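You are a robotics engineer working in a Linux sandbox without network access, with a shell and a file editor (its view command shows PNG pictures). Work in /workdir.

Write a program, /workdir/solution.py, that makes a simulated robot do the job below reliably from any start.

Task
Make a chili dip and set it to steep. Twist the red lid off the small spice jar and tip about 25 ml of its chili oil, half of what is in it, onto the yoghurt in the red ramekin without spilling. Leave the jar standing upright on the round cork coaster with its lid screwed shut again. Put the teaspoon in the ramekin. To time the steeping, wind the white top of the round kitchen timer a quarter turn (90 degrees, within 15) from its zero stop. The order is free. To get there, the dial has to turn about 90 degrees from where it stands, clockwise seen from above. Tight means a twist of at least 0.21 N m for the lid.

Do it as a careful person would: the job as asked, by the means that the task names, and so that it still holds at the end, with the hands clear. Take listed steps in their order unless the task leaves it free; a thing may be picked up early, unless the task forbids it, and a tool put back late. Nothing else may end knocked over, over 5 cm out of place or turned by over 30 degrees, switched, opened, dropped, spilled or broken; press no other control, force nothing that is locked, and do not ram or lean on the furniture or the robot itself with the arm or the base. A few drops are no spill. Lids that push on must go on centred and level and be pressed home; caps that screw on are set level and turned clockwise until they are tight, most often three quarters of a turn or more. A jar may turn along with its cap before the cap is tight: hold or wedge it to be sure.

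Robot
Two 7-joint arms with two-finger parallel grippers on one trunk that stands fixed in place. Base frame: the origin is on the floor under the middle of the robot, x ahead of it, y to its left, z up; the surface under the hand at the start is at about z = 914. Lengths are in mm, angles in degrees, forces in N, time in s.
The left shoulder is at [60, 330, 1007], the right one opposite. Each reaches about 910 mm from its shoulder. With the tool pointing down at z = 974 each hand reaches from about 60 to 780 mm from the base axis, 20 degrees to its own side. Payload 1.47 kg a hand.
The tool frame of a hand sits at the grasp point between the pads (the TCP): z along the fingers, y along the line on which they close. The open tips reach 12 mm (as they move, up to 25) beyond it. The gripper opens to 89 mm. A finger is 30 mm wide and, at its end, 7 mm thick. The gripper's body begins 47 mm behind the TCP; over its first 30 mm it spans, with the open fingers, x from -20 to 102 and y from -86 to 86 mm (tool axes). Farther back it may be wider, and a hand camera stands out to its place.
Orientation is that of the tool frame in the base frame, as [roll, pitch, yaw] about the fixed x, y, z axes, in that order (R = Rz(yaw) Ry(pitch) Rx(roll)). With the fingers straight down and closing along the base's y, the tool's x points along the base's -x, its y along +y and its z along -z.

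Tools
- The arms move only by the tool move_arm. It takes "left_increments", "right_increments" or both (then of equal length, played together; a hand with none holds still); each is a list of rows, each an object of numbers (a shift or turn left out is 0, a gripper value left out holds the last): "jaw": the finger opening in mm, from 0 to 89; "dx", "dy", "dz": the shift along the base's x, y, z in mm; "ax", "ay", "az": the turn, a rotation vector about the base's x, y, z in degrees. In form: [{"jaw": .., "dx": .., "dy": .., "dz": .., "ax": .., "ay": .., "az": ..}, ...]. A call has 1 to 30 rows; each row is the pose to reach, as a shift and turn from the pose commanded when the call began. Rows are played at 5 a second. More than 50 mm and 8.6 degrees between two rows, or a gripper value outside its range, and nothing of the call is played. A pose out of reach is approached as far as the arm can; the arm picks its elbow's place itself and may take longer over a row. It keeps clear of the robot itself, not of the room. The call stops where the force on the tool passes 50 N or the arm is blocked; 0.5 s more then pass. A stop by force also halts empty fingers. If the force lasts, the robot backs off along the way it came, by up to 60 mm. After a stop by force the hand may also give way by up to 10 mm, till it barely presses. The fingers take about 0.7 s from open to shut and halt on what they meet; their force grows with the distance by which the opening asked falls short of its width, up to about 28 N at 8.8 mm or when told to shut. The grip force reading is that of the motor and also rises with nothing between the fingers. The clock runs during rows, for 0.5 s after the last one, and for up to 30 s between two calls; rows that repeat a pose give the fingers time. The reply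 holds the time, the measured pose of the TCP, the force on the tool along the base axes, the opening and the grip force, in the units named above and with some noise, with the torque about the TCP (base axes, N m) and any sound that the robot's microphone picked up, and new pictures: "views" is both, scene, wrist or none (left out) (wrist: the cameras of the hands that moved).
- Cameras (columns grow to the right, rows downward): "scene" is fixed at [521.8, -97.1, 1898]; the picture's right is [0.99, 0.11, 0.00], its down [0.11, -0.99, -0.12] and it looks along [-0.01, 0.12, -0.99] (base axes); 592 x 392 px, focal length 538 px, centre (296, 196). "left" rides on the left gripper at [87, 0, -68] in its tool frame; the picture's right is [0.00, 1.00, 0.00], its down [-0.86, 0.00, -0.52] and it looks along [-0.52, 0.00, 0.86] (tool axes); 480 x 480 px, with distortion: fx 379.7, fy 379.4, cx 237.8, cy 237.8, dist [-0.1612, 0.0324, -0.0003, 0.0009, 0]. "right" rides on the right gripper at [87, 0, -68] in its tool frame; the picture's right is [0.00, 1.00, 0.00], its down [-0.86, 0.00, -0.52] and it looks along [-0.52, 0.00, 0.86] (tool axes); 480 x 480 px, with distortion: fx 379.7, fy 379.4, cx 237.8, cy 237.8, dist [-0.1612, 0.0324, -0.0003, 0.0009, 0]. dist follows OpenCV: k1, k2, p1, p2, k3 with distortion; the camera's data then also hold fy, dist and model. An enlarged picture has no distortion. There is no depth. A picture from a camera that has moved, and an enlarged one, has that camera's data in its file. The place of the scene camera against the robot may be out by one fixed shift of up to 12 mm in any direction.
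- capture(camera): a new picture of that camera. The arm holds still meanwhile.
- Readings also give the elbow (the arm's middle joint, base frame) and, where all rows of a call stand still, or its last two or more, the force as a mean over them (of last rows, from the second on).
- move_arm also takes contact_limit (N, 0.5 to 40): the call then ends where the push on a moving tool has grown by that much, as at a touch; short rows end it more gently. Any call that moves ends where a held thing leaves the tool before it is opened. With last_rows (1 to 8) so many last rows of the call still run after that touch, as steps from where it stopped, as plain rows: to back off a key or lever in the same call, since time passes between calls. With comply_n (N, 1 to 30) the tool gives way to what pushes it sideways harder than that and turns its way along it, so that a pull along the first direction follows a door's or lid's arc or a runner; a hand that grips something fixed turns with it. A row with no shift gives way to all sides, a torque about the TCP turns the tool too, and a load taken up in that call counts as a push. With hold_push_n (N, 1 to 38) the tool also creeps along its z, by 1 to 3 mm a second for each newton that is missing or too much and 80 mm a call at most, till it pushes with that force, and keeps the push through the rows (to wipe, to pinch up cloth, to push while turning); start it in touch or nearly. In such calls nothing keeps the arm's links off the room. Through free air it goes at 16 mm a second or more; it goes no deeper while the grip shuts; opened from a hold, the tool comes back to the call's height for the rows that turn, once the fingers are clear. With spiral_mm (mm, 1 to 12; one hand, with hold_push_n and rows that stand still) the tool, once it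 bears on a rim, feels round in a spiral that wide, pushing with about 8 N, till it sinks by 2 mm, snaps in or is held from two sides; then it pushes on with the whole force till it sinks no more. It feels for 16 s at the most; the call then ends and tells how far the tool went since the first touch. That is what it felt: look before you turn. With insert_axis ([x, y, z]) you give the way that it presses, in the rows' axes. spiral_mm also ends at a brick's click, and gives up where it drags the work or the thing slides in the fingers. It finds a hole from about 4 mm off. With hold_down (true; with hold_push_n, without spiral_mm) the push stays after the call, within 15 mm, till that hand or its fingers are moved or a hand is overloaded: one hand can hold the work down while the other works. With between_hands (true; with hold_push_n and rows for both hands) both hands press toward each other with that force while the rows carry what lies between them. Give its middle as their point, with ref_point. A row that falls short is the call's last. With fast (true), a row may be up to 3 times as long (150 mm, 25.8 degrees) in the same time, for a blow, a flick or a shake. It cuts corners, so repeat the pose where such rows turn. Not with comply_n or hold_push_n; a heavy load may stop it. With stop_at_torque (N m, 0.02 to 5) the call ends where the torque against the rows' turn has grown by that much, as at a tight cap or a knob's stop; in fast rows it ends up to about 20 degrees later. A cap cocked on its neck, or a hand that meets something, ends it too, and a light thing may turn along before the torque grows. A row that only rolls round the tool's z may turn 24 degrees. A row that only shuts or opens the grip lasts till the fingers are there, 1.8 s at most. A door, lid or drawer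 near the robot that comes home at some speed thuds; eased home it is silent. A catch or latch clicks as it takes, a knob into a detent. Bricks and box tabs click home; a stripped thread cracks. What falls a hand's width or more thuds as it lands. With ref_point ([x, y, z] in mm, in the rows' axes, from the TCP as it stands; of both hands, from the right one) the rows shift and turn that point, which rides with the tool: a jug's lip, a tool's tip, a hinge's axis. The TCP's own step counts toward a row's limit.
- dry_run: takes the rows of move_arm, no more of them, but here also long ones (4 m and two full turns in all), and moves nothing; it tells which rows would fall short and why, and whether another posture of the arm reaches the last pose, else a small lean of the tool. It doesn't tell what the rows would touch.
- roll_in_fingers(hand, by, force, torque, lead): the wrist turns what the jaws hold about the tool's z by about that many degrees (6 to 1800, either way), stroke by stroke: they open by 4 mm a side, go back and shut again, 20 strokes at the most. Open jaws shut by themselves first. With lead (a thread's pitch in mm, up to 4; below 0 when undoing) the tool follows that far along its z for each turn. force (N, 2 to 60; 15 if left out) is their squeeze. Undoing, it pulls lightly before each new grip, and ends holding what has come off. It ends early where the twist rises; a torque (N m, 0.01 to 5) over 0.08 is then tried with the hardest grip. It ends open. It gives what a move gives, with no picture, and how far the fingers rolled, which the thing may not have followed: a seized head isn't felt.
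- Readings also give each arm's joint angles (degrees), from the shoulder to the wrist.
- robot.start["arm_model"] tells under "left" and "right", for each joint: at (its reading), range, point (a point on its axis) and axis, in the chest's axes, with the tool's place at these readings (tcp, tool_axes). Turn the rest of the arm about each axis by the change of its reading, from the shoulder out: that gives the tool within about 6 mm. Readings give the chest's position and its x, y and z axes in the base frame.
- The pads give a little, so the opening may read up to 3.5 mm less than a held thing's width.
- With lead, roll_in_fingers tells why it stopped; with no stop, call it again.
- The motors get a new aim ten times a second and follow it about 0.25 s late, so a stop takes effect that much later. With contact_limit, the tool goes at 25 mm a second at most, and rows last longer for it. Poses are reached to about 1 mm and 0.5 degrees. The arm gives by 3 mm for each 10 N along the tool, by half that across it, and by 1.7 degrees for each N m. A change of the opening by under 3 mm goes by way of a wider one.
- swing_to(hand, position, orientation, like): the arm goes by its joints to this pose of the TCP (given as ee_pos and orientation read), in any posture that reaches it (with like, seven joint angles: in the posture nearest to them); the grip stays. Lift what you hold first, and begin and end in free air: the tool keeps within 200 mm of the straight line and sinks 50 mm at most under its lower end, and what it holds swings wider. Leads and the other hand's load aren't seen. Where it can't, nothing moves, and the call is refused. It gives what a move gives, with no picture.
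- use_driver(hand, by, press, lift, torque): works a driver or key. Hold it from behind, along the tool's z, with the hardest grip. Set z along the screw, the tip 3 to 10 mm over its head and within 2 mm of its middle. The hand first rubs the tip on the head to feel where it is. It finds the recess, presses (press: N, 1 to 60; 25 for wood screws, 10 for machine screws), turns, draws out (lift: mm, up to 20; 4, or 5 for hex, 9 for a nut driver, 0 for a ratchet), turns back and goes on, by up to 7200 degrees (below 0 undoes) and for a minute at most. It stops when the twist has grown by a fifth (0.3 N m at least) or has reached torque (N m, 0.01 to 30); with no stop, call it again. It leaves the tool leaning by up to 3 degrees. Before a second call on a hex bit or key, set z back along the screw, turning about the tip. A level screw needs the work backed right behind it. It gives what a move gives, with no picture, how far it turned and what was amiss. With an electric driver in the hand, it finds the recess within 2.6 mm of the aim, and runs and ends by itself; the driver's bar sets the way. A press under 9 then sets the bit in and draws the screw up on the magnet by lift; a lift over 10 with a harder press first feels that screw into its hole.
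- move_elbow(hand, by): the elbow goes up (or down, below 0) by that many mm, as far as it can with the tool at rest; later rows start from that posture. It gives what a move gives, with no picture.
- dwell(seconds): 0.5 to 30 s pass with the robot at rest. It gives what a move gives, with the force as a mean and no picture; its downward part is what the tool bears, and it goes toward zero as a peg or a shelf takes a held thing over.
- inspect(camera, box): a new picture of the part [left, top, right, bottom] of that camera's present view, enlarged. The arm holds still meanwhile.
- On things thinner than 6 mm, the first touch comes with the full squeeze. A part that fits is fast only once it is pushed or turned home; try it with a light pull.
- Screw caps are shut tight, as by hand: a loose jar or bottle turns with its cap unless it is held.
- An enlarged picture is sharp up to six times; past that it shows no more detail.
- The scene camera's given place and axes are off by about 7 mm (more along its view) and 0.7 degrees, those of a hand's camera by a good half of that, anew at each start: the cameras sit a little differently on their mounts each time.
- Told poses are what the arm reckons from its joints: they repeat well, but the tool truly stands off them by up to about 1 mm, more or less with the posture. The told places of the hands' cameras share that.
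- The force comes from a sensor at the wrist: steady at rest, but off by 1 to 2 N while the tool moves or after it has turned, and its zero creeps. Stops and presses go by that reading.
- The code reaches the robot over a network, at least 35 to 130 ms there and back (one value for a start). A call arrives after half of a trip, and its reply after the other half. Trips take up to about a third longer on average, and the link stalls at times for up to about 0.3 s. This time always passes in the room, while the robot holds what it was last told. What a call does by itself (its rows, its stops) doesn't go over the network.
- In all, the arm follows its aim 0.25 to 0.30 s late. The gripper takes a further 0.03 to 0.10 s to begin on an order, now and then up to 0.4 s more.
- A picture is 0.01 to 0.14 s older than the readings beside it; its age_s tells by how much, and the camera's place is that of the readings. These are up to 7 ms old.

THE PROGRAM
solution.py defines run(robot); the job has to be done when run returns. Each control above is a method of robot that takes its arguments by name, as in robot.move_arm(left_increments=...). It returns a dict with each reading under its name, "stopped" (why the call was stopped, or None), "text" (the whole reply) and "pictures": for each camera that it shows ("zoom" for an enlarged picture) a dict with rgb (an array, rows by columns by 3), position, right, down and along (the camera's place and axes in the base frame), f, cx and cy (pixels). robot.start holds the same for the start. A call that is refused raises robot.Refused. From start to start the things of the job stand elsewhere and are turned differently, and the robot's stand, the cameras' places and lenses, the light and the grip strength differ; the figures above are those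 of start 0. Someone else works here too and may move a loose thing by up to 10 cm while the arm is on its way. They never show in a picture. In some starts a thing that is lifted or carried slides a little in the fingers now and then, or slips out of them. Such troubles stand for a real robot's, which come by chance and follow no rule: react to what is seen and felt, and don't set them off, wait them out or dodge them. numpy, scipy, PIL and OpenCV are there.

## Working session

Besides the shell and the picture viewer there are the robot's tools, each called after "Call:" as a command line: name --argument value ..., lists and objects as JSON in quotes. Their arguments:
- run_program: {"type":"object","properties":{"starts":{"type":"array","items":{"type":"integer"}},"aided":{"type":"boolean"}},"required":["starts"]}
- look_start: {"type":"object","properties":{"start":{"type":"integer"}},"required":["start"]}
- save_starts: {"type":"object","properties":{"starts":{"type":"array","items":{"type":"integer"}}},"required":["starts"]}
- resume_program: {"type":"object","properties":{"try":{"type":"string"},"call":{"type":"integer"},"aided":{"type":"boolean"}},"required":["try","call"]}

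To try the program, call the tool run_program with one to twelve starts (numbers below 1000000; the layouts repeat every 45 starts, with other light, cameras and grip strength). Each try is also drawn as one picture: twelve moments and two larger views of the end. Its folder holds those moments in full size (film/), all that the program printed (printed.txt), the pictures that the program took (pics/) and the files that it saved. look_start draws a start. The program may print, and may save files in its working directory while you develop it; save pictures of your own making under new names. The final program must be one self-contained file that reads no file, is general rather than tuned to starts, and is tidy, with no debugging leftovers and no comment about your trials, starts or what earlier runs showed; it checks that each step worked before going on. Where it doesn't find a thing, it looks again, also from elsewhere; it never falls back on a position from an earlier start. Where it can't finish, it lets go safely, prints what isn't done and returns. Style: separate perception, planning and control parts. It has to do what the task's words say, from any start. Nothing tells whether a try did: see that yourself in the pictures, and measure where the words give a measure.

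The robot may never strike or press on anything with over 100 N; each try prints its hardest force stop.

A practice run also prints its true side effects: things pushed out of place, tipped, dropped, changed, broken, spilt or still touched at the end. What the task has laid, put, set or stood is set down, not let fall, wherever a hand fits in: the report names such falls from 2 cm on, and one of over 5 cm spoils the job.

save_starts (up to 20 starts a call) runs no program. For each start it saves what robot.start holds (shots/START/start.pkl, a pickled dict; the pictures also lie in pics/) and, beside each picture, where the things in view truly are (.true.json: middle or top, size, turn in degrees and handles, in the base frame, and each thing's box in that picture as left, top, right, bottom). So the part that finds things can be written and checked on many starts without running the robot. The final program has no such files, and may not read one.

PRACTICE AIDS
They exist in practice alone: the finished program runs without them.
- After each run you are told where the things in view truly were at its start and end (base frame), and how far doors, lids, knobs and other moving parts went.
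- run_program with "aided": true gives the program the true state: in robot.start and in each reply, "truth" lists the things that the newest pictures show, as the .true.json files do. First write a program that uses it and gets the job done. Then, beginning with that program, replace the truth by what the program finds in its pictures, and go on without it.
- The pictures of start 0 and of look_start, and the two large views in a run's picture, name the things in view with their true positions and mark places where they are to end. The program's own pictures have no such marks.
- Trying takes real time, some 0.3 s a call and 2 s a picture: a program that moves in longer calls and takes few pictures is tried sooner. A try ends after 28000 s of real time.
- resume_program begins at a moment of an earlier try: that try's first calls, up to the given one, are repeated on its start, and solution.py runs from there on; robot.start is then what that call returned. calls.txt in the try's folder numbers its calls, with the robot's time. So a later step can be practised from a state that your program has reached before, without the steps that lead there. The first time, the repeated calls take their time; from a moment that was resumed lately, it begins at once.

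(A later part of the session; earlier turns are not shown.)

View /workdir/view/a.png

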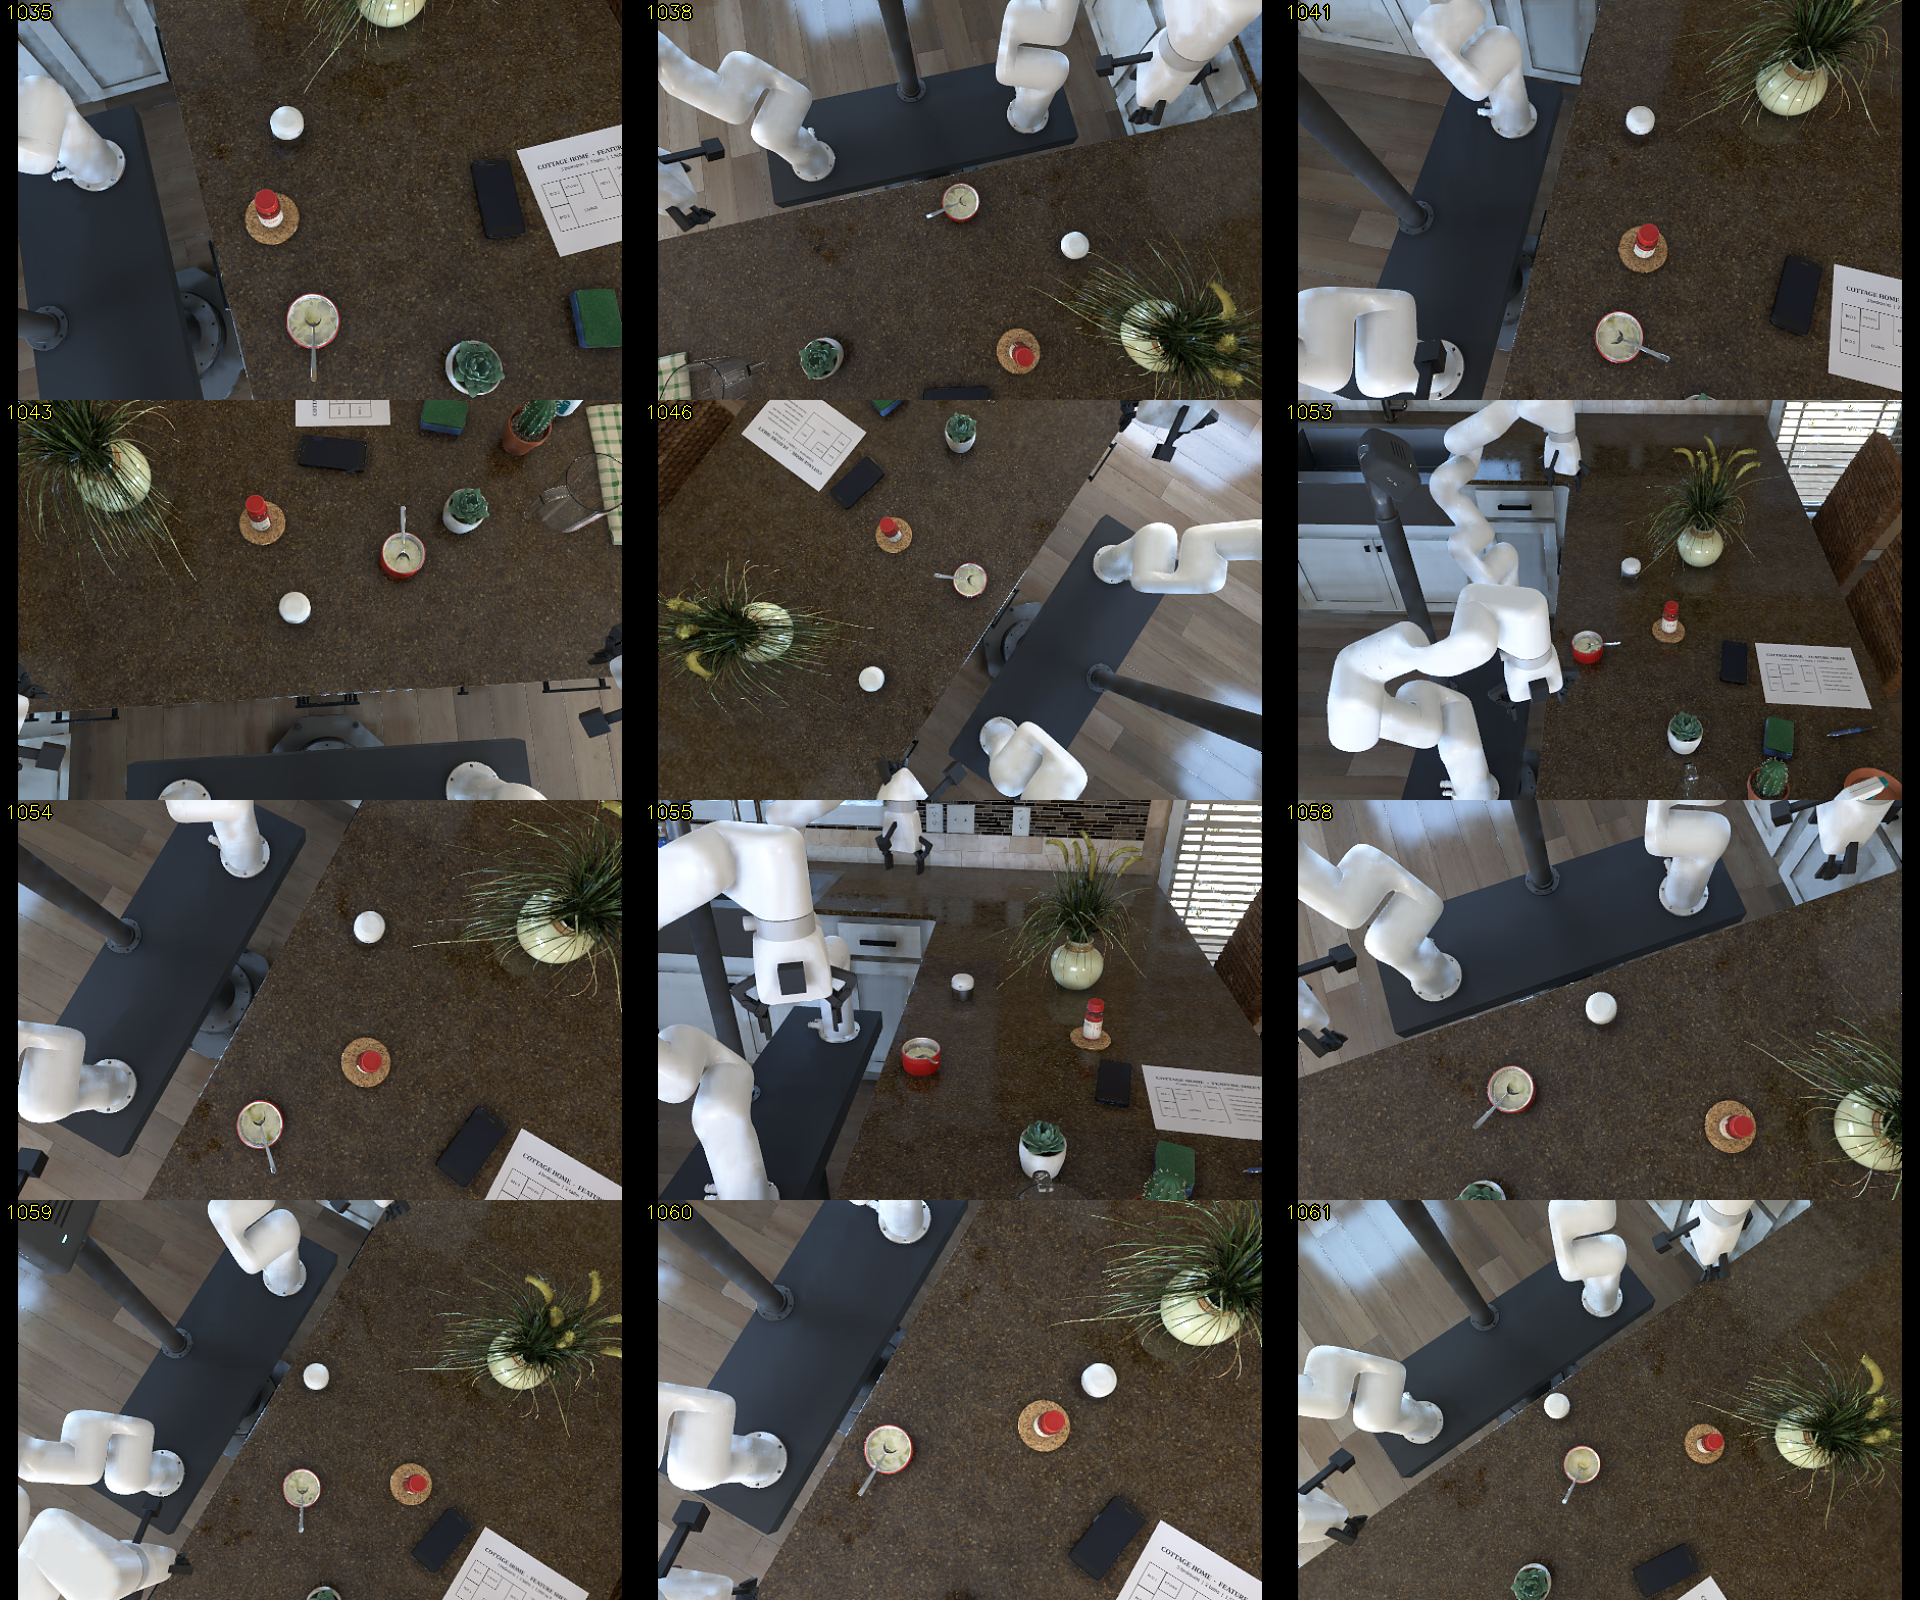

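Call:
run_program --starts '[1155,1162,1164,1134,1160,1161,1157,1163,1141,1153,1129,1147]'

```text
start 1155: the program ran to its end; ended at 2106 s after 1196 calls; force stops 0; side effects: none; picture: runs/037_start1155/film.png
truly, at the start (base frame, mm): spice jar middle [583.0, 167.0, 964.0], turned -130.0 degrees; ramekin middle [290.0, -59.0, 937.0], turned -35.0 degrees; coaster middle [601.0, 9.0, 917.0], turned -9.0 degrees; teaspoon middle [488.0, -214.0, 921.0], turned -25.0 degrees; dial middle [459.0, 264.0, 962.0], turned to 0.0 degrees (shut 0.0, open 355.0); grass leaves middle [596.0, 308.0, 1092.0], turned to 1.4 degrees (shut -85.0, open 70.0); lid middle [583.0, 167.0, 1008.0], turned -130.0 degrees; kitchen timer middle [459.0, 264.0, 931.0], turned 136.0 degrees; grass leaves middle [621.0, 381.0, 1154.0], turned to 0.8 degrees (shut -85.0, open 70.0); grass leaves middle [598.0, 389.0, 1108.0], turned to 0.8 degrees (shut -85.0, open 70.0); grass leaves middle [644.0, 277.0, 1073.0], turned to 0.3 degrees (shut -85.0, open 70.0); grass leaves middle [655.0, 350.0, 1160.0], turned to 0.0 degrees (shut -85.0, open 70.0); grass leaves middle [675.0, 320.0, 1157.0], turned to 0.0 degrees (shut -85.0, open 70.0)
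truly, at the end (base frame, mm): spice jar middle [601.0, 9.0, 970.0], turned -141.0 degrees; ramekin middle [290.0, -59.0, 937.0], turned -35.0 degrees; coaster middle [601.0, 9.0, 917.0], turned -9.0 degrees; teaspoon middle [264.0, -65.0, 954.0], turned 14.0 degrees; dial middle [430.0, 254.0, 962.0], turned to 88.0 degrees (shut 0.0, open 355.0); grass leaves middle [598.0, 389.0, 1108.0], turned to 0.8 degrees (shut -85.0, open 70.0); grass leaves middle [621.0, 381.0, 1154.0], turned to 0.8 degrees (shut -85.0, open 70.0); grass leaves middle [596.0, 308.0, 1092.0], turned to 1.4 degrees (shut -85.0, open 70.0); kitchen timer middle [430.0, 254.0, 931.0], turned 133.0 degrees; grass leaves middle [655.0, 350.0, 1160.0], turned to 0.0 degrees (shut -85.0, open 70.0); grass leaves middle [675.0, 320.0, 1157.0], turned to 0.0 degrees (shut -85.0, open 70.0); grass leaves middle [644.0, 277.0, 1073.0], turned to 0.3 degrees (shut -85.0, open 70.0); succulent middle [600.0, -370.0, 966.0], turned 20.0 degrees
truly, parts that move: dial turns from 0 (shut) to 355 (open) degrees: 0 at the start, 0 to 95.2 on the way, 88 at the end; grass leaves turns from -85 (shut) to 70 (open) degrees: 1.4 at the start, 0 to 1.4 on the way, 0 at the end; grass leaves turns from -85 (shut) to 70 (open) degrees: 0.8 at the start, 0.8 to 0.8 on the way, 0.8 at the end; grass leaves turns from -85 (shut) to 70 (open) degrees: 0.3 at the start, 0 to 0.3 on the way, 0.3 at the end; grass leaves turns from -85 (shut) to 70 (open) degrees: 0 at the start, 0 to 0 on the way, 0 at the end; grass leaves turns from -85 (shut) to 70 (open) degrees: 0.1 at the start, 0.1 to 0.2 on the way, 0.2 at the end; grass leaves turns from -85 (shut) to 70 (open) degrees: 0 at the start, 0 to 0.1 on the way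, 0 at the end; grass leaves turns from -85 (shut) to 70 (open) degrees: 0.1 at the start, 0.1 to 0.1 on the way, 0.1 at the end
About 25 ml of oil are on the yoghurt.
The lid is tight at 0.37 N m.
Trouble: the teaspoon is not in the ramekin
Trouble: the teaspoon was not found
Trouble: the teaspoon was not found
Trouble: the teaspoon was not found
Trouble: the teaspoon was not found
Trouble: the teaspoon was not found
The dial is wound to 93 degrees.
Not done: putting the teaspoon in the ramekin

start 1162: the program ran to its end; ended at 510 s after 281 calls; force stops 0; side effects: none; picture: runs/037_start1162/film.png
truly, at the start (base frame, mm): spice jar middle [364.0, -105.0, 964.0], turned 168.0 degrees; ramekin middle [337.0, 37.0, 937.0], turned 97.0 degrees; coaster middle [614.0, 129.0, 917.0], turned 131.0 degrees; teaspoon middle [737.0, -264.0, 921.0], turned 72.0 degrees; dial middle [522.0, 302.0, 962.0], turned to 0.0 degrees (shut 0.0, open 355.0); lid middle [364.0, -105.0, 1008.0], turned 168.0 degrees; grass leaves middle [596.0, 358.0, 1092.0], turned to 1.4 degrees (shut -85.0, open 70.0); kitchen timer middle [522.0, 302.0, 931.0], turned -110.0 degrees; grass leaves middle [644.0, 327.0, 1073.0], turned to 0.3 degrees (shut -85.0, open 70.0); succulent middle [600.0, -320.0, 966.0], turned 20.0 degrees; grass leaves middle [717.0, 327.0, 1084.0], turned to 0.1 degrees (shut -85.0, open 70.0); grass leaves middle [730.0, 333.0, 1124.0], turned to 0.2 degrees (shut -85.0, open 70.0); grass leaves middle [734.0, 339.0, 1118.0], turned to 0.0 degrees (shut -85.0, open 70.0)
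truly, at the end (base frame, mm): spice jar middle [614.0, 130.0, 970.0], turned -150.0 degrees; ramekin middle [337.0, 37.0, 937.0], turned 97.0 degrees; coaster middle [614.0, 129.0, 917.0], turned 131.0 degrees; teaspoon middle [353.0, 8.0, 956.0], turned 119.0 degrees; dial middle [492.0, 285.0, 962.0], turned to 89.2 degrees (shut 0.0, open 355.0); grass leaves middle [596.0, 429.0, 1112.0], turned to 1.4 degrees (shut -85.0, open 70.0); grass leaves middle [621.0, 420.0, 1158.0], turned to 1.4 degrees (shut -85.0, open 70.0); grass leaves middle [601.0, 348.0, 1093.0], turned to 1.8 degrees (shut -85.0, open 70.0); grass leaves middle [658.0, 392.0, 1162.0], turned to 0.3 degrees (shut -85.0, open 70.0); kitchen timer middle [492.0, 285.0, 931.0], turned -113.0 degrees; grass leaves middle [671.0, 460.0, 1130.0], turned to 0.3 degrees (shut -85.0, open 70.0); grass leaves middle [681.0, 364.0, 1157.0], turned to 0.4 degrees (shut -85.0, open 70.0); grass leaves middle [662.0, 485.0, 1111.0], turned to 0.4 degrees (shut -85.0, open 70.0); grass leaves middle [651.0, 323.0, 1069.0], turned to 2.1 degrees (shut -85.0, open 70.0); measuring jug middle [600.0, -530.0, 986.0], turned 100.0 degrees
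truly, parts that move: dial turns from 0 (shut) to 355 (open) degrees: 0 at the start, 0 to 96.2 on the way, 89.2 at the end; grass leaves turns from -85 (shut) to 70 (open) degrees: 1.4 at the start, 0 to 6.7 on the way, 6.6 at the end; grass leaves turns from -85 (shut) to 70 (open) degrees: 0.3 at the start, 0 to 0.3 on the way, 0.3 at the end; grass leaves turns from -85 (shut) to 70 (open) degrees: 0.1 at the start, 0.1 to 0.2 on the way, 0.2 at the end; grass leaves turns from -85 (shut) to 70 (open) degrees: 0 at the start, 0 to 0.1 on the way, 0.1 at the end; grass leaves turns from -85 (shut) to 70 (open) degrees: 0.8 at the start, 0.8 to 0.8 on the way, 0.8 at the end; grass leaves turns from -85 (shut) to 70 (open) degrees: 0.1 at the start, 0.1 to 0.1 on the way, 0.1 at the end; grass leaves turns from -85 (shut) to 70 (open) degrees: 0 at the start, 0 to 0 on the way, 0 at the end
About 26 ml of oil are on the yoghurt.
The lid is tight at 0.32 N m.
The dial is wound to 94 degrees.
The chili dip is steeping.

start 1164: the program ran to its end; ended at 686 s after 360 calls; force stops 0; side effects: none; picture: runs/037_start1164/film.png
truly, at the start (base frame, mm): spice jar middle [508.0, 97.0, 964.0], turned 143.0 degrees; ramekin middle [445.0, -122.0, 937.0], turned -127.0 degrees; coaster middle [654.0, 36.0, 917.0], turned -141.0 degrees; teaspoon middle [752.0, -305.0, 921.0], turned 95.0 degrees; dial middle [692.0, 208.0, 962.0], turned to 0.0 degrees (shut 0.0, open 355.0); lid middle [508.0, 97.0, 1008.0], turned 143.0 degrees; grass leaves middle [646.0, 358.0, 1092.0], turned to 1.4 degrees (shut -85.0, open 70.0); grass leaves middle [694.0, 327.0, 1073.0], turned to 0.3 degrees (shut -85.0, open 70.0); succulent middle [650.0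, -320.0, 966.0], turned 20.0 degrees; kitchen timer middle [692.0, 208.0, 931.0], turned -33.0 degrees; grass leaves middle [648.0, 439.0, 1108.0], turned to 0.8 degrees (shut -85.0, open 70.0); grass leaves middle [671.0, 431.0, 1154.0], turned to 0.8 degrees (shut -85.0, open 70.0); grass leaves middle [725.0, 370.0, 1157.0], turned to 0.0 degrees (shut -85.0, open 70.0); grass leaves middle [705.0, 400.0, 1160.0], turned to 0.0 degrees (shut -85.0, open 70.0)
truly, at the end (base frame, mm): spice jar middle [653.0, 35.0, 970.0], turned -158.0 degrees; ramekin middle [445.0, -122.0, 937.0], turned -127.0 degrees; coaster middle [654.0, 36.0, 917.0], turned -141.0 degrees; teaspoon middle [813.0, -298.0, 921.0], turned 101.0 degrees; dial middle [691.0, 175.0, 962.0], turned to 89.5 degrees (shut 0.0, open 355.0); grass leaves middle [648.0, 439.0, 1108.0], turned to 0.8 degrees (shut -85.0, open 70.0); grass leaves middle [646.0, 358.0, 1092.0], turned to 1.4 degrees (shut -85.0, open 70.0); grass leaves middle [671.0, 431.0, 1154.0], turned to 0.8 degrees (shut -85.0, open 70.0); grass leaves middle [705.0, 400.0, 1160.0], turned to 0.0 degrees (shut -85.0, open 70.0)
truly, parts that move: dial turns from 0 (shut) to 355 (open) degrees: 0 at the start, 0 to 94.8 on the way, 89.5 at the end; grass leaves turns from -85 (shut) to 70 (open) degrees: 1.4 at the start, 0 to 1.4 on the way, 0 at the end; grass leaves turns from -85 (shut) to 70 (open) degrees: 0.3 at the start, 0 to 0.3 on the way, 0 at the end; grass leaves turns from -85 (shut) to 70 (open) degrees: 0.8 at the start, 0.8 to 0.8 on the way, 0.8 at the end; grass leaves turns from -85 (shut) to 70 (open) degrees: 0.2 at the start, 0.1 to 0.2 on the way, 0.2 at the end; grass leaves turns from -85 (shut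) to 70 (open) degrees: 0 at the start, 0 to 0.1 on the way, 0.1 at the end; grass leaves turns from -85 (shut) to 70 (open) degrees: 0 at the start, 0 to 0 on the way, 0 at the end; grass leaves turns from -85 (shut) to 70 (open) degrees: 0.1 at the start, 0.1 to 0.1 on the way, 0.1 at the end
About 26 ml of oil are on the yoghurt.
The lid is tight at 0.28 N m.
Trouble: the right hand missed the teaspoon
Trouble: the right hand missed the teaspoon
Trouble: the right hand missed the teaspoon
Trouble: the right hand missed the teaspoon
Trouble: the right hand missed the teaspoon
Trouble: the fingertips did not find the counter beside the teaspoon
The dial is wound to 93 degrees.
Not done: putting the teaspoon in the ramekin

start 1134: the program ran to its end; ended at 556 s after 304 calls; force stops 0; side effects: none; picture: runs/037_start1134/film.png
truly, at the start (base frame, mm): spice jar middle [379.0, 206.0, 964.0], turned -10.0 degrees; ramekin middle [641.0, -57.0, 937.0], turned -37.0 degrees; coaster middle [653.0, 228.0, 917.0], turned 143.0 degrees; teaspoon middle [491.0, -233.0, 921.0], turned 156.0 degrees; dial middle [565.0, 425.0, 962.0], turned to 0.0 degrees (shut 0.0, open 355.0); lid middle [379.0, 206.0, 1008.0], turned -10.0 degrees; grass leaves middle [646.0, 408.0, 1092.0], turned to 1.4 degrees (shut -85.0, open 70.0); grass leaves middle [671.0, 481.0, 1154.0], turned to 0.8 degrees (shut -85.0, open 70.0)
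truly, at the end (base frame, mm): spice jar middle [634.0, 225.0, 970.0], turned 13.0 degrees; ramekin middle [641.0, -57.0, 937.0], turned -37.0 degrees; coaster middle [653.0, 228.0, 917.0], turned 143.0 degrees; teaspoon middle [671.0, -64.0, 955.0], turned 162.0 degrees; dial middle [532.0, 426.0, 962.0], turned to 90.1 degrees (shut 0.0, open 355.0); kitchen timer middle [532.0, 426.0, 931.0], turned -97.0 degrees; grass leaves middle [662.0, 469.0, 1132.0], turned to 1.9 degrees (shut -85.0, open 70.0); grass leaves middle [673.0, 388.0, 1119.0], turned to 2.1 degrees (shut -85.0, open 70.0); grass leaves middle [696.0, 467.0, 1174.0], turned to 1.1 degrees (shut -85.0, open 70.0)
truly, parts that move: dial turns from 0 (shut) to 355 (open) degrees: 0 at the start, 0 to 96.7 on the way, 90.1 at the end; grass leaves turns from -85 (shut) to 70 (open) degrees: 1.4 at the start, 0 to 1.5 on the way, 0.1 at the end; grass leaves turns from -85 (shut) to 70 (open) degrees: 0.8 at the start, 0.8 to 6.7 on the way, 1 at the end; grass leaves turns from -85 (shut) to 70 (open) degrees: 0.3 at the start, 0 to 0.4 on the way, 0.4 at the end; grass leaves turns from -85 (shut) to 70 (open) degrees: 0.2 at the start, 0.1 to 0.2 on the way, 0.1 at the end; grass leaves turns from -85 (shut) to 70 (open) degrees: 0 at the start, 0 to 0.1 on the way, 0 at the end; grass leaves turns from -85 (shut) to 70 (open) degrees: 0 at the start, 0 to 0 on the way, 0 at the end; top peninsula stack drawer slides from 0 (shut) to 380 (open) mm: 0 at the start, 0 to 0 on the way, 0 at the end
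About 27 ml of oil are on the yoghurt.
The lid is tight at 0.30 N m.
The dial is wound to 95 degrees.
The chili dip is steeping.

start 1160: the program ran to its end; ended at 590 s after 333 calls; force stops 0; side effects: none; picture: runs/037_start1160/film.png
truly, at the start (base frame, mm): spice jar middle [281.0, -2.0, 964.0], turned 19.0 degrees; ramekin middle [322.0, -156.0, 937.0], turned -116.0 degrees; coaster middle [489.0, -34.0, 917.0], turned 178.0 degrees; teaspoon middle [557.0, -197.0, 921.0], turned 126.0 degrees; dial middle [520.0, 307.0, 962.0], turned to 0.0 degrees (shut 0.0, open 355.0); lid middle [281.0, -2.0, 1008.0], turned 19.0 degrees; grass leaves middle [596.0, 308.0, 1092.0], turned to 1.4 degrees (shut -85.0, open 70.0); grass leaves middle [644.0, 277.0, 1073.0], turned to 0.3 degrees (shut -85.0, open 70.0); kitchen timer middle [520.0, 307.0, 931.0], turned 134.0 degrees; grass leaves middle [675.0, 320.0, 1157.0], turned to 0.0 degrees (shut -85.0, open 70.0); grass leaves middle [621.0, 381.0, 1154.0], turned to 0.8 degrees (shut -85.0, open 70.0); grass leaves middle [655.0, 350.0, 1160.0], turned to 0.0 degrees (shut -85.0, open 70.0); grass leaves middle [598.0, 389.0, 1108.0], turned to 0.8 degrees (shut -85.0, open 70.0); grass leaves middle [717.0, 277.0, 1084.0], turned to 0.1 degrees (shut -85.0, open 70.0); grass leaves middle [730.0, 283.0, 1124.0], turned to 0.2 degrees (shut -85.0, open 70.0); grass leaves middle [734.0, 289.0, 1118.0], turned to 0.0 degrees (shut -85.0, open 70.0)
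truly, at the end (base frame, mm): spice jar middle [489.0, -35.0, 970.0], turned 36.0 degrees; ramekin middle [322.0, -156.0, 937.0], turned -116.0 degrees; coaster middle [489.0, -34.0, 917.0], turned 178.0 degrees; teaspoon middle [346.0, -178.0, 956.0], turned 134.0 degrees; dial middle [486.0, 300.0, 962.0], turned to 88.8 degrees (shut 0.0, open 355.0); grass leaves middle [591.0, 385.0, 1104.0], turned to 2.6 degrees (shut -85.0, open 70.0); grass leaves middle [614.0, 378.0, 1153.0], turned to 1.7 degrees (shut -85.0, open 70.0); grass leaves middle [595.0, 303.0, 1090.0], turned to 2.5 degrees (shut -85.0, open 70.0); grass leaves middle [651.0, 349.0, 1160.0], turned to 0.6 degrees (shut -85.0, open 70.0); kitchen timer middle [486.0, 300.0, 931.0], turned 127.0 degrees; grass leaves middle [666.0, 415.0, 1124.0], turned to 0.6 degrees (shut -85.0, open 70.0); grass leaves middle [659.0, 440.0, 1104.0], turned to 0.6 degrees (shut -85.0, open 70.0); grass leaves middle [674.0, 321.0, 1157.0], turned to 0.4 degrees (shut -85.0, open 70.0); grass leaves middle [646.0, 275.0, 1072.0], turned to 1.1 degrees (shut -85.0, open 70.0); succulent middle [600.0, -370.0, 966.0], turned 20.0 degrees; grass leaves middle [713.0, 426.0, 1178.0], turned to 0.9 degrees (shut -85.0, open 70.0)
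truly, parts that move: dial turns from 0 (shut) to 355 (open) degrees: 0 at the start, 0 to 95.6 on the way, 88.8 at the end; grass leaves turns from -85 (shut) to 70 (open) degrees: 1.4 at the start, 0 to 12.3 on the way, 0.2 at the end; grass leaves turns from -85 (shut) to 70 (open) degrees: 0.3 at the start, 0 to 0.4 on the way, 0.1 at the end; grass leaves turns from -85 (shut) to 70 (open) degrees: 0.8 at the start, 0.8 to 1.2 on the way, 1.2 at the end; grass leaves turns from -85 (shut) to 70 (open) degrees: 0.1 at the start, 0.1 to 0.2 on the way, 0.2 at the end; grass leaves turns from -85 (shut) to 70 (open) degrees: 0 at the start, 0 to 0 on the way, 0 at the end; grass leaves turns from -85 (shut) to 70 (open) degrees: 0 at the start, 0 to 0.2 on the way, 0.2 at the end; grass leaves turns from -85 (shut) to 70 (open) degrees: 0.1 at the start, 0.1 to 0.1 on the way, 0.1 at the end
About 27 ml of oil are on the yoghurt.
The lid is tight at 0.31 N m.
Trouble: the left hand was stopped: stopped in row 2 (left hand): the held thing left the tool; the commanded pose is now the measured one
The dial is wound to 94 degrees.
The chili dip is steeping.

start 1161: the program ran to its end; ended at 1049 s after 578 calls; force stops 0; side effects: spice jar/cap on the floor; picture: runs/037_start1161/film.png
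truly, at the start (base frame, mm): spice jar middle [461.0, 135.0, 964.0], turned -98.0 degrees; ramekin middle [414.0, -224.0, 937.0], turned -66.0 degrees; coaster middle [611.0, 245.0, 917.0], turned -150.0 degrees; teaspoon middle [650.0, -103.0, 921.0], turned -137.0 degrees; dial middle [575.0, 413.0, 962.0], turned to 0.0 degrees (shut 0.0, open 355.0); lid middle [461.0, 135.0, 1008.0], turned -98.0 degrees; grass leaves middle [646.0, 408.0, 1092.0], turned to 1.4 degrees (shut -85.0, open 70.0); grass leaves middle [694.0, 377.0, 1073.0], turned to 0.3 degrees (shut -85.0, open 70.0)
truly, at the end (base frame, mm): spice jar middle [618.0, 245.0, 970.0], turned -66.0 degrees; ramekin middle [414.0, -224.0, 937.0], turned -66.0 degrees; coaster middle [612.0, 245.0, 917.0], turned -150.0 degrees; teaspoon middle [445.0, -232.0, 956.0], turned 166.0 degrees; dial middle [544.0, 412.0, 962.0], turned to 85.9 degrees (shut 0.0, open 355.0); grass leaves middle [646.0, 451.0, 1113.0], turned to 2.5 degrees (shut -85.0, open 70.0); grass leaves middle [673.0, 454.0, 1160.0], turned to 1.7 degrees (shut -85.0, open 70.0); kitchen timer middle [544.0, 412.0, 931.0], turned 98.0 degrees; grass leaves middle [672.0, 373.0, 1111.0], turned to -1.0 degrees (shut -85.0, open 70.0)
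truly, parts that move: dial turns from 0 (shut) to 355 (open) degrees: 0 at the start, 0 to 96 on the way, 85.9 at the end; grass leaves turns from -85 (shut) to 70 (open) degrees: 1.4 at the start, 0 to 1.4 on the way, 0.1 at the end; grass leaves turns from -85 (shut) to 70 (open) degrees: 0.3 at the start, 0 to 0.4 on the way, 0 at the end; grass leaves turns from -85 (shut) to 70 (open) degrees: 0.8 at the start, 0.8 to 0.8 on the way, 0.8 at the end; grass leaves turns from -85 (shut) to 70 (open) degrees: 0.1 at the start, 0.1 to 0.2 on the way, 0.1 at the end; grass leaves turns from -85 (shut) to 70 (open) degrees: 0 at the start, 0 to 0 on the way, 0 at the end; grass leaves turns from -85 (shut) to 70 (open) degrees: 0.1 at the start, 0.1 to 0.1 on the way, 0.1 at the end; grass leaves turns from -85 (shut) to 70 (open) degrees: 0 at the start, 0 to 0 on the way, 0 at the end
About 26 ml of oil are on the yoghurt.
Trouble: the lid slipped out of the left hand
Trouble: the lid was not found
Trouble: the lid was not found
Trouble: the lid was not found
Trouble: the lid was not found
Trouble: the lid was not found
The dial is wound to 92 degrees.
Trouble: the timer is not where it was to be slid
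Not done: screwing the lid on

start 1157: the program ran to its end; ended at 542 s after 305 calls; force stops 0; side effects: none; picture: runs/037_start1157/film.png
truly, at the start (base frame, mm): spice jar middle [525.0, 152.0, 964.0], turned -42.0 degrees; ramekin middle [364.0, -183.0, 937.0], turned -149.0 degrees; coaster middle [638.0, 200.0, 917.0], turned 151.0 degrees; teaspoon middle [757.0, -292.0, 921.0], turned -90.0 degrees; dial middle [507.0, 286.0, 962.0], turned to 0.0 degrees (shut 0.0, open 355.0); lid middle [525.0, 152.0, 1008.0], turned -42.0 degrees; grass leaves middle [596.0, 358.0, 1092.0], turned to 1.4 degrees (shut -85.0, open 70.0); kitchen timer middle [507.0, 286.0, 931.0], turned 91.0 degrees; grass leaves middle [644.0, 327.0, 1073.0], turned to 0.3 degrees (shut -85.0, open 70.0); grass leaves middle [621.0, 431.0, 1154.0], turned to 0.8 degrees (shut -85.0, open 70.0); grass leaves middle [598.0, 439.0, 1108.0], turned to 0.8 degrees (shut -85.0, open 70.0); grass leaves middle [655.0, 400.0, 1160.0], turned to 0.0 degrees (shut -85.0, open 70.0); grass leaves middle [675.0, 370.0, 1157.0], turned to 0.0 degrees (shut -85.0, open 70.0); succulent middle [600.0, -320.0, 966.0], turned 20.0 degrees; grass leaves middle [717.0, 327.0, 1084.0], turned to 0.1 degrees (shut -85.0, open 70.0); grass leaves middle [730.0, 333.0, 1124.0], turned to 0.2 degrees (shut -85.0, open 70.0)
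truly, at the end (base frame, mm): spice jar middle [638.0, 199.0, 970.0], turned -16.0 degrees; ramekin middle [364.0, -183.0, 937.0], turned -149.0 degrees; coaster middle [638.0, 200.0, 917.0], turned 151.0 degrees; teaspoon middle [349.0, -157.0, 955.0], turned -62.0 degrees; dial middle [477.0, 270.0, 962.0], turned to 89.3 degrees (shut 0.0, open 355.0); grass leaves middle [614.0, 438.0, 1131.0], turned to 0.7 degrees (shut -85.0, open 70.0); grass leaves middle [614.0, 355.0, 1120.0], turned to 2.6 degrees (shut -85.0, open 70.0); grass leaves middle [647.0, 435.0, 1173.0], turned to 0.2 degrees (shut -85.0, open 70.0); kitchen timer middle [477.0, 270.0, 931.0], turned 90.0 degrees; grass leaves middle [685.0, 408.0, 1174.0], turned to -1.1 degrees (shut -85.0, open 70.0); grass leaves middle [661.0, 326.0, 1096.0], turned to 0.6 degrees (shut -85.0, open 70.0); grass leaves middle [677.0, 492.0, 1110.0], turned to -0.0 degrees (shut -85.0, open 70.0); grass leaves middle [689.0, 470.0, 1130.0], turned to -0.0 degrees (shut -85.0, open 70.0); grass leaves middle [706.0, 381.0, 1168.0], turned to -0.9 degrees (shut -85.0, open 70.0); measuring jug middle [600.0, -530.0, 986.0], turned 100.0 degrees
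truly, parts that move: dial turns from 0 (shut) to 355 (open) degrees: 0 at the start, 0 to 95.6 on the way, 89.3 at the end; grass leaves turns from -85 (shut) to 70 (open) degrees: 1.4 at the start, 0 to 1.6 on the way, 0 at the end; grass leaves turns from -85 (shut) to 70 (open) degrees: 0.3 at the start, 0 to 0.3 on the way, 0 at the end; grass leaves turns from -85 (shut) to 70 (open) degrees: 0.8 at the start, 0.8 to 0.8 on the way, 0.8 at the end; grass leaves turns from -85 (shut) to 70 (open) degrees: 0.1 at the start, 0.1 to 0.3 on the way, 0.3 at the end; grass leaves turns from -85 (shut) to 70 (open) degrees: 0 at the start, 0 to 0.1 on the way, 0.1 at the end; grass leaves turns from -85 (shut) to 70 (open) degrees: 0.2 at the start, 0.2 to 0.2 on the way, 0.2 at the end; grass leaves turns from -85 (shut) to 70 (open) degrees: 0 at the start, 0 to 0.1 on the way, 0.1 at the end
About 24 ml of oil are on the yoghurt.
The lid is tight at 0.29 N m.
The dial is wound to 92 degrees.
The chili dip is steeping.

start 1163: the program ran to its end; ended at 418 s after 228 calls; force stops 0; side effects: none; picture: runs/037_start1163/film.png
truly, at the start (base frame, mm): spice jar middle [352.0, -53.0, 964.0], turned -85.0 degrees; ramekin middle [401.0, -218.0, 937.0], turned -177.0 degrees; coaster middle [732.0, 156.0, 917.0], turned 161.0 degrees; teaspoon middle [457.0, 12.0, 921.0], turned -123.0 degrees; dial middle [289.0, 57.0, 962.0], turned to 0.0 degrees (shut 0.0, open 355.0); lid middle [352.0, -53.0, 1008.0], turned -85.0 degrees; grass leaves middle [596.0, 308.0, 1092.0], turned to 1.4 degrees (shut -85.0, open 70.0); kitchen timer middle [289.0, 57.0, 931.0], turned -58.0 degrees; grass leaves middle [644.0, 277.0, 1073.0],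 turned to 0.3 degrees (shut -85.0, open 70.0); grass leaves middle [621.0, 381.0, 1154.0], turned to 0.8 degrees (shut -85.0, open 70.0); grass leaves middle [598.0, 389.0, 1108.0], turned to 0.8 degrees (shut -85.0, open 70.0); grass leaves middle [717.0, 277.0, 1084.0], turned to 0.1 degrees (shut -85.0, open 70.0); grass leaves middle [730.0, 283.0, 1124.0], turned to 0.2 degrees (shut -85.0, open 70.0); artificial grass bunch middle [724.0, 356.0, 1141.0], turned 0.0 degrees
truly, at the end (base frame, mm): spice jar middle [732.0, 154.0, 970.0], turned 105.0 degrees; ramekin middle [401.0, -218.0, 937.0], turned -177.0 degrees; coaster middle [732.0, 156.0, 917.0], turned 161.0 degrees; teaspoon middle [429.0, -225.0, 955.0], turned 164.0 degrees; dial middle [290.0, 56.0, 962.0], turned to 94.4 degrees (shut 0.0, open 355.0); grass leaves middle [621.0, 388.0, 1154.0], turned to 1.1 degrees (shut -85.0, open 70.0); grass leaves middle [591.0, 317.0, 1092.0], turned to 1.6 degrees (shut -85.0, open 70.0); grass leaves middle [637.0, 282.0, 1073.0], turned to 0.7 degrees (shut -85.0, open 70.0); succulent middle [600.0, -370.0, 966.0], turned 20.0 degrees
truly, parts that move: dial turns from 0 (shut) to 355 (open) degrees: 0 at the start, 0 to 95.7 on the way, 94.4 at the end; grass leaves turns from -85 (shut) to 70 (open) degrees: 1.4 at the start, 0 to 1.4 on the way, 1.4 at the end; grass leaves turns from -85 (shut) to 70 (open) degrees: 0.3 at the start, 0 to 0.3 on the way, 0.3 at the end; grass leaves turns from -85 (shut) to 70 (open) degrees: 0.8 at the start, 0.8 to 0.9 on the way, 0.9 at the end; grass leaves turns from -85 (shut) to 70 (open) degrees: 0.1 at the start, 0.1 to 11.7 on the way, 0.2 at the end; grass leaves turns from -85 (shut) to 70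 (open) degrees: 0.1 at the start, 0.1 to 0.2 on the way, 0.2 at the end; grass leaves turns from -85 (shut) to 70 (open) degrees: 0.1 at the start, 0 to 0.1 on the way, 0.1 at the end; grass leaves turns from -85 (shut) to 70 (open) degrees: 0 at the start, 0 to 0 on the way, 0 at the end
About 25 ml of oil are on the yoghurt.
The lid is tight at 0.33 N m.
The dial is wound to 97 degrees.
The chili dip is steeping.

start 1141: the program ran to its end; ended at 426 s after 232 calls; force stops 0; side effects: none; picture: runs/037_start1141/film.png
truly, at the start (base frame, mm): spice jar middle [424.0, -32.0, 964.0], turned -79.0 degrees; ramekin middle [395.0, -375.0, 937.0], turned -44.0 degrees; coaster middle [702.0, 157.0, 917.0], turned -177.0 degrees; teaspoon middle [602.0, 6.0, 921.0], turned -36.0 degrees; dial middle [275.0, 64.0, 962.0], turned to 0.0 degrees (shut 0.0, open 355.0); lid middle [424.0, -32.0, 1008.0], turned -79.0 degrees; kitchen timer middle [275.0, 64.0, 931.0], turned 126.0 degrees; grass leaves middle [596.0, 308.0, 1092.0], turned to 1.4 degrees (shut -85.0, open 70.0); grass leaves middle [644.0, 277.0, 1073.0], turned to 0.3 degrees (shut -85.0, open 70.0); succulent middle [600.0, -370.0, 966.0], turned 20.0 degrees; grass leaves middle [598.0, 389.0, 1108.0], turned to 0.8 degrees (shut -85.0, open 70.0)
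truly, at the end (base frame, mm): spice jar middle [701.0, 155.0, 970.0], turned 97.0 degrees; ramekin middle [395.0, -375.0, 937.0], turned -44.0 degrees; coaster middle [702.0, 157.0, 917.0], turned -177.0 degrees; teaspoon middle [386.0, -342.0, 956.0], turned -75.0 degrees; dial middle [275.0, 63.0, 962.0], turned to 92.5 degrees (shut 0.0, open 355.0); succulent middle [600.0, -370.0, 966.0], turned 20.0 degrees
truly, parts that move: dial turns from 0 (shut) to 355 (open) degrees: 0 at the start, 0 to 95.7 on the way, 92.5 at the end; grass leaves turns from -85 (shut) to 70 (open) degrees: 1.4 at the start, 0 to 1.4 on the way, 1.4 at the end; grass leaves turns from -85 (shut) to 70 (open) degrees: 0.3 at the start, 0 to 0.3 on the way, 0.3 at the end; grass leaves turns from -85 (shut) to 70 (open) degrees: 0.8 at the start, 0.8 to 0.8 on the way, 0.8 at the end; grass leaves turns from -85 (shut) to 70 (open) degrees: 0.1 at the start, 0.1 to 0.2 on the way, 0.2 at the end; grass leaves turns from -85 (shut) to 70 (open) degrees: 0 at the start, 0 to 0.1 on the way, 0.1 at the end; grass leaves turns from -85 (shut) to 70 (open) degrees: 0.1 at the start, 0.1 to 0.1 on the way, 0.1 at the end; grass leaves turns from -85 (shut) to 70 (open) degrees: 0 at the start, 0 to 0 on the way, 0 at the end
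About 25 ml of oil are on the yoghurt.
The lid is tight at 0.32 N m.
The dial is wound to 94 degrees.
The chili dip is steeping.

start 1153: the program ran to its end; ended at 488 s after 280 calls; force stops 0; side effects: none; picture: runs/037_start1153/film.png
truly, at the start (base frame, mm): spice jar middle [500.0, -71.0, 964.0], turned 36.0 degrees; ramekin middle [464.0, -208.0, 937.0], turned -1.0 degrees; coaster middle [652.0, 73.0, 917.0], turned -176.0 degrees; teaspoon middle [595.0, -185.0, 921.0], turned 56.0 degrees; dial middle [478.0, 208.0, 962.0], turned to -0.0 degrees (shut 0.0, open 355.0); lid middle [500.0, -71.0, 1008.0], turned 36.0 degrees; kitchen timer middle [478.0, 208.0, 931.0], turned 160.0 degrees; grass leaves middle [595.0, 358.0, 1091.0], turned to 2.1 degrees (shut -85.0, open 70.0)
truly, at the end (base frame, mm): spice jar middle [651.0, 73.0, 970.0], turned 171.0 degrees; ramekin middle [464.0, -208.0, 937.0], turned -1.0 degrees; coaster middle [652.0, 73.0, 917.0], turned -176.0 degrees; teaspoon middle [456.0, -241.0, 956.0], turned 75.0 degrees; dial middle [453.0, 187.0, 962.0], turned to 89.2 degrees (shut 0.0, open 355.0); grass leaves middle [598.0, 440.0, 1108.0], turned to 0.8 degrees (shut -85.0, open 70.0); grass leaves middle [595.0, 358.0, 1091.0], turned to 2.1 degrees (shut -85.0, open 70.0); grass leaves middle [621.0, 431.0, 1154.0], turned to 0.8 degrees (shut -85.0, open 70.0); grass leaves middle [655.0, 400.0, 1160.0], turned to 0.1 degrees (shut -85.0, open 70.0); grass leaves middle [675.0, 370.0, 1157.0], turned to 0.1 degrees (shut -85.0, open 70.0); grass leaves middle [643.0, 327.0, 1073.0], turned to 0.3 degrees (shut -85.0, open 70.0); kitchen timer middle [453.0, 187.0, 931.0], turned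 157.0 degrees; measuring jug middle [600.0, -530.0, 986.0], turned 100.0 degrees
truly, parts that move: dial turns from 0 (shut) to 355 (open) degrees: -0 at the start, -0 to 96 on the way, 89.2 at the end; grass leaves turns from -85 (shut) to 70 (open) degrees: 2.1 at the start, 2.1 to 2.1 on the way, 2.1 at the end; grass leaves turns from -85 (shut) to 70 (open) degrees: 0.8 at the start, 0.8 to 0.8 on the way, 0.8 at the end; grass leaves turns from -85 (shut) to 70 (open) degrees: 2.1 at the start, 0.1 to 2.1 on the way, 0.1 at the end; grass leaves turns from -85 (shut) to 70 (open) degrees: 0.1 at the start, 0.1 to 0.3 on the way, 0.3 at the end; grass leaves turns from -85 (shut) to 70 (open) degrees: 0.1 at the start, 0.1 to 0.2 on the way, 0.1 at the end; grass leaves turns from -85 (shut) to 70 (open) degrees: 0 at the start, 0 to 0 on the way, 0 at the end; grass leaves turns from -85 (shut) to 70 (open) degrees: 0.1 at the start, 0.1 to 0.1 on the way, 0.1 at the end
About 27 ml of oil are on the yoghurt.
The lid is tight at 0.33 N m.
The dial is wound to 91 degrees.
The chili dip is steeping.

start 1129: the program ran to its end; ended at 443 s after 240 calls; force stops 0; side effects: none; picture: runs/037_start1129/film.png
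truly, at the start (base frame, mm): spice jar middle [483.0, 96.0, 964.0], turned -18.0 degrees; ramekin middle [473.0, -285.0, 937.0], turned -157.0 degrees; coaster middle [463.0, -130.0, 917.0], turned 13.0 degrees; teaspoon middle [730.0, -244.0, 921.0], turned -83.0 degrees; dial middle [385.0, 358.0, 962.0], turned to 0.0 degrees (shut 0.0, open 355.0); lid middle [483.0, 96.0, 1008.0], turned -18.0 degrees; grass leaves middle [596.0, 358.0, 1092.0], turned to 1.4 degrees (shut -85.0, open 70.0); grass leaves middle [644.0, 327.0, 1073.0], turned to 0.3 degrees (shut -85.0, open 70.0); kitchen timer middle [385.0, 358.0, 931.0], turned 108.0 degrees; grass leaves middle [717.0, 327.0, 1084.0], turned to 0.1 degrees (shut -85.0, open 70.0); succulent middle [600.0, -320.0, 966.0], turned 20.0 degrees
truly, at the end (base frame, mm): spice jar middle [462.0, -130.0, 970.0], turned -31.0 degrees; ramekin middle [473.0, -285.0, 937.0], turned -157.0 degrees; coaster middle [463.0, -130.0, 917.0], turned 13.0 degrees; teaspoon middle [466.0, -259.0, 954.0], turned -75.0 degrees; dial middle [385.0, 358.0, 962.0], turned to 90.7 degrees (shut 0.0, open 355.0); kitchen timer middle [385.0, 358.0, 931.0], turned 107.0 degrees; grass leaves middle [598.0, 439.0, 1108.0], turned to 0.8 degrees (shut -85.0, open 70.0); grass leaves middle [596.0, 358.0, 1092.0], turned to 1.4 degrees (shut -85.0, open 70.0); lid middle [462.0, -130.0, 1015.0], turned -8.0 degrees; grass leaves middle [644.0, 327.0, 1073.0], turned to 0.3 degrees (shut -85.0, open 70.0); measuring jug middle [600.0, -530.0, 986.0], turned 100.0 degrees
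truly, parts that move: dial turns from 0 (shut) to 355 (open) degrees: 0 at the start, 0 to 95.5 on the way, 90.7 at the end; grass leaves turns from -85 (shut) to 70 (open) degrees: 1.4 at the start, 0 to 1.4 on the way, 1.4 at the end; grass leaves turns from -85 (shut) to 70 (open) degrees: 0.3 at the start, 0 to 0.3 on the way, 0.3 at the end; grass leaves turns from -85 (shut) to 70 (open) degrees: 0.1 at the start, 0.1 to 0.2 on the way, 0.1 at the end; grass leaves turns from -85 (shut) to 70 (open) degrees: 0.8 at the start, 0.8 to 0.8 on the way, 0.8 at the end; grass leaves turns from -85 (shut) to 70 (open) degrees: 0.1 at the start, 0.1 to 0.1 on the way, 0.1 at the end; grass leaves turns from -85 (shut) to 70 (open) degrees: 0 at the start, 0 to 0 on the way, 0 at the end; grass leaves turns from -85 (shut) to 70 (open) degrees: 0 at the start, 0 to 0 on the way, 0 at the end
About 26 ml of oil are on the yoghurt.
The lid is tight at 0.32 N m.
The dial could not be read; its turn is reckoned from the wrist's.
The dial is wound to 96 degrees.
The chili dip is steeping.

start 1147: the program ran to its end; ended at 542 s after 307 calls; force stops 0; side effects: none; picture: runs/037_start1147/film.png
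truly, at the start (base frame, mm): spice jar middle [377.0, 112.0, 964.0], turned -29.0 degrees; ramekin middle [596.0, -79.0, 937.0], turned -108.0 degrees; coaster middle [594.0, 54.0, 917.0], turned 70.0 degrees; teaspoon middle [456.0, -221.0, 921.0], turned 145.0 degrees; dial middle [511.0, 245.0, 962.0], turned to 0.0 degrees (shut 0.0, open 355.0); lid middle [377.0, 112.0, 1008.0], turned -29.0 degrees; kitchen timer middle [511.0, 245.0, 931.0], turned -46.0 degrees; grass leaves middle [596.0, 408.0, 1092.0], turned to 1.4 degrees (shut -85.0, open 70.0); grass leaves middle [644.0, 377.0, 1073.0], turned to 0.3 degrees (shut -85.0, open 70.0); succulent middle [600.0, -270.0, 966.0], turned 20.0 degrees; grass leaves middle [621.0, 481.0, 1154.0], turned to 0.8 degrees (shut -85.0, open 70.0); grass leaves middle [598.0, 489.0, 1108.0], turned to 0.8 degrees (shut -85.0, open 70.0); grass leaves middle [717.0, 377.0, 1084.0], turned to 0.1 degrees (shut -85.0, open 70.0); grass leaves middle [730.0, 383.0, 1124.0], turned to 0.2 degrees (shut -85.0, open 70.0)
truly, at the end (base frame, mm): spice jar middle [593.0, 53.0, 970.0], turned 14.0 degrees; ramekin middle [596.0, -79.0, 937.0], turned -108.0 degrees; coaster middle [594.0, 54.0, 917.0], turned 70.0 degrees; teaspoon middle [621.0, -93.0, 955.0], turned 150.0 degrees; dial middle [489.0, 219.0, 962.0], turned to 84.9 degrees (shut 0.0, open 355.0); grass leaves middle [596.0, 408.0, 1092.0], turned to 1.4 degrees (shut -85.0, open 70.0); grass leaves middle [598.0, 489.0, 1108.0], turned to 0.8 degrees (shut -85.0, open 70.0); grass leaves middle [621.0, 481.0, 1154.0], turned to 0.8 degrees (shut -85.0, open 70.0); grass leaves middle [644.0, 377.0, 1073.0], turned to 0.3 degrees (shut -85.0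, open 70.0); kitchen timer middle [489.0, 219.0, 931.0], turned -53.0 degrees; measuring jug middle [600.0, -480.0, 986.0], turned 100.0 degrees
truly, parts that move: dial turns from 0 (shut) to 355 (open) degrees: 0 at the start, 0 to 91.6 on the way, 84.9 at the end; grass leaves turns from -85 (shut) to 70 (open) degrees: 1.4 at the start, 0 to 1.4 on the way, 1.4 at the end; grass leaves turns from -85 (shut) to 70 (open) degrees: 0.3 at the start, 0 to 0.3 on the way, 0.3 at the end; grass leaves turns from -85 (shut) to 70 (open) degrees: 0.8 at the start, 0.8 to 0.8 on the way, 0.8 at the end; grass leaves turns from -85 (shut) to 70 (open) degrees: 0.1 at the start, 0.1 to 0.2 on the way, 0.2 at the end; grass leaves turns from -85 (shut) to 70 (open) degrees: 0 at the start, 0 to 0 on the way, 0 at the end; grass leaves turns from -85 (shut) to 70 (open) degrees: 0.1 at the start, 0.1 to 0.1 on the way, 0.1 at the end; grass leaves turns from -85 (shut) to 70 (open) degrees: 0 at the start, 0 to 0 on the way, 0 at the end
About 23 ml of oil are on the yoghurt.
The lid is tight at 0.32 N m.
The dial is wound to 91 degrees.
Trouble: the timer is not where it was to be slid
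The chili dip is steeping.
```

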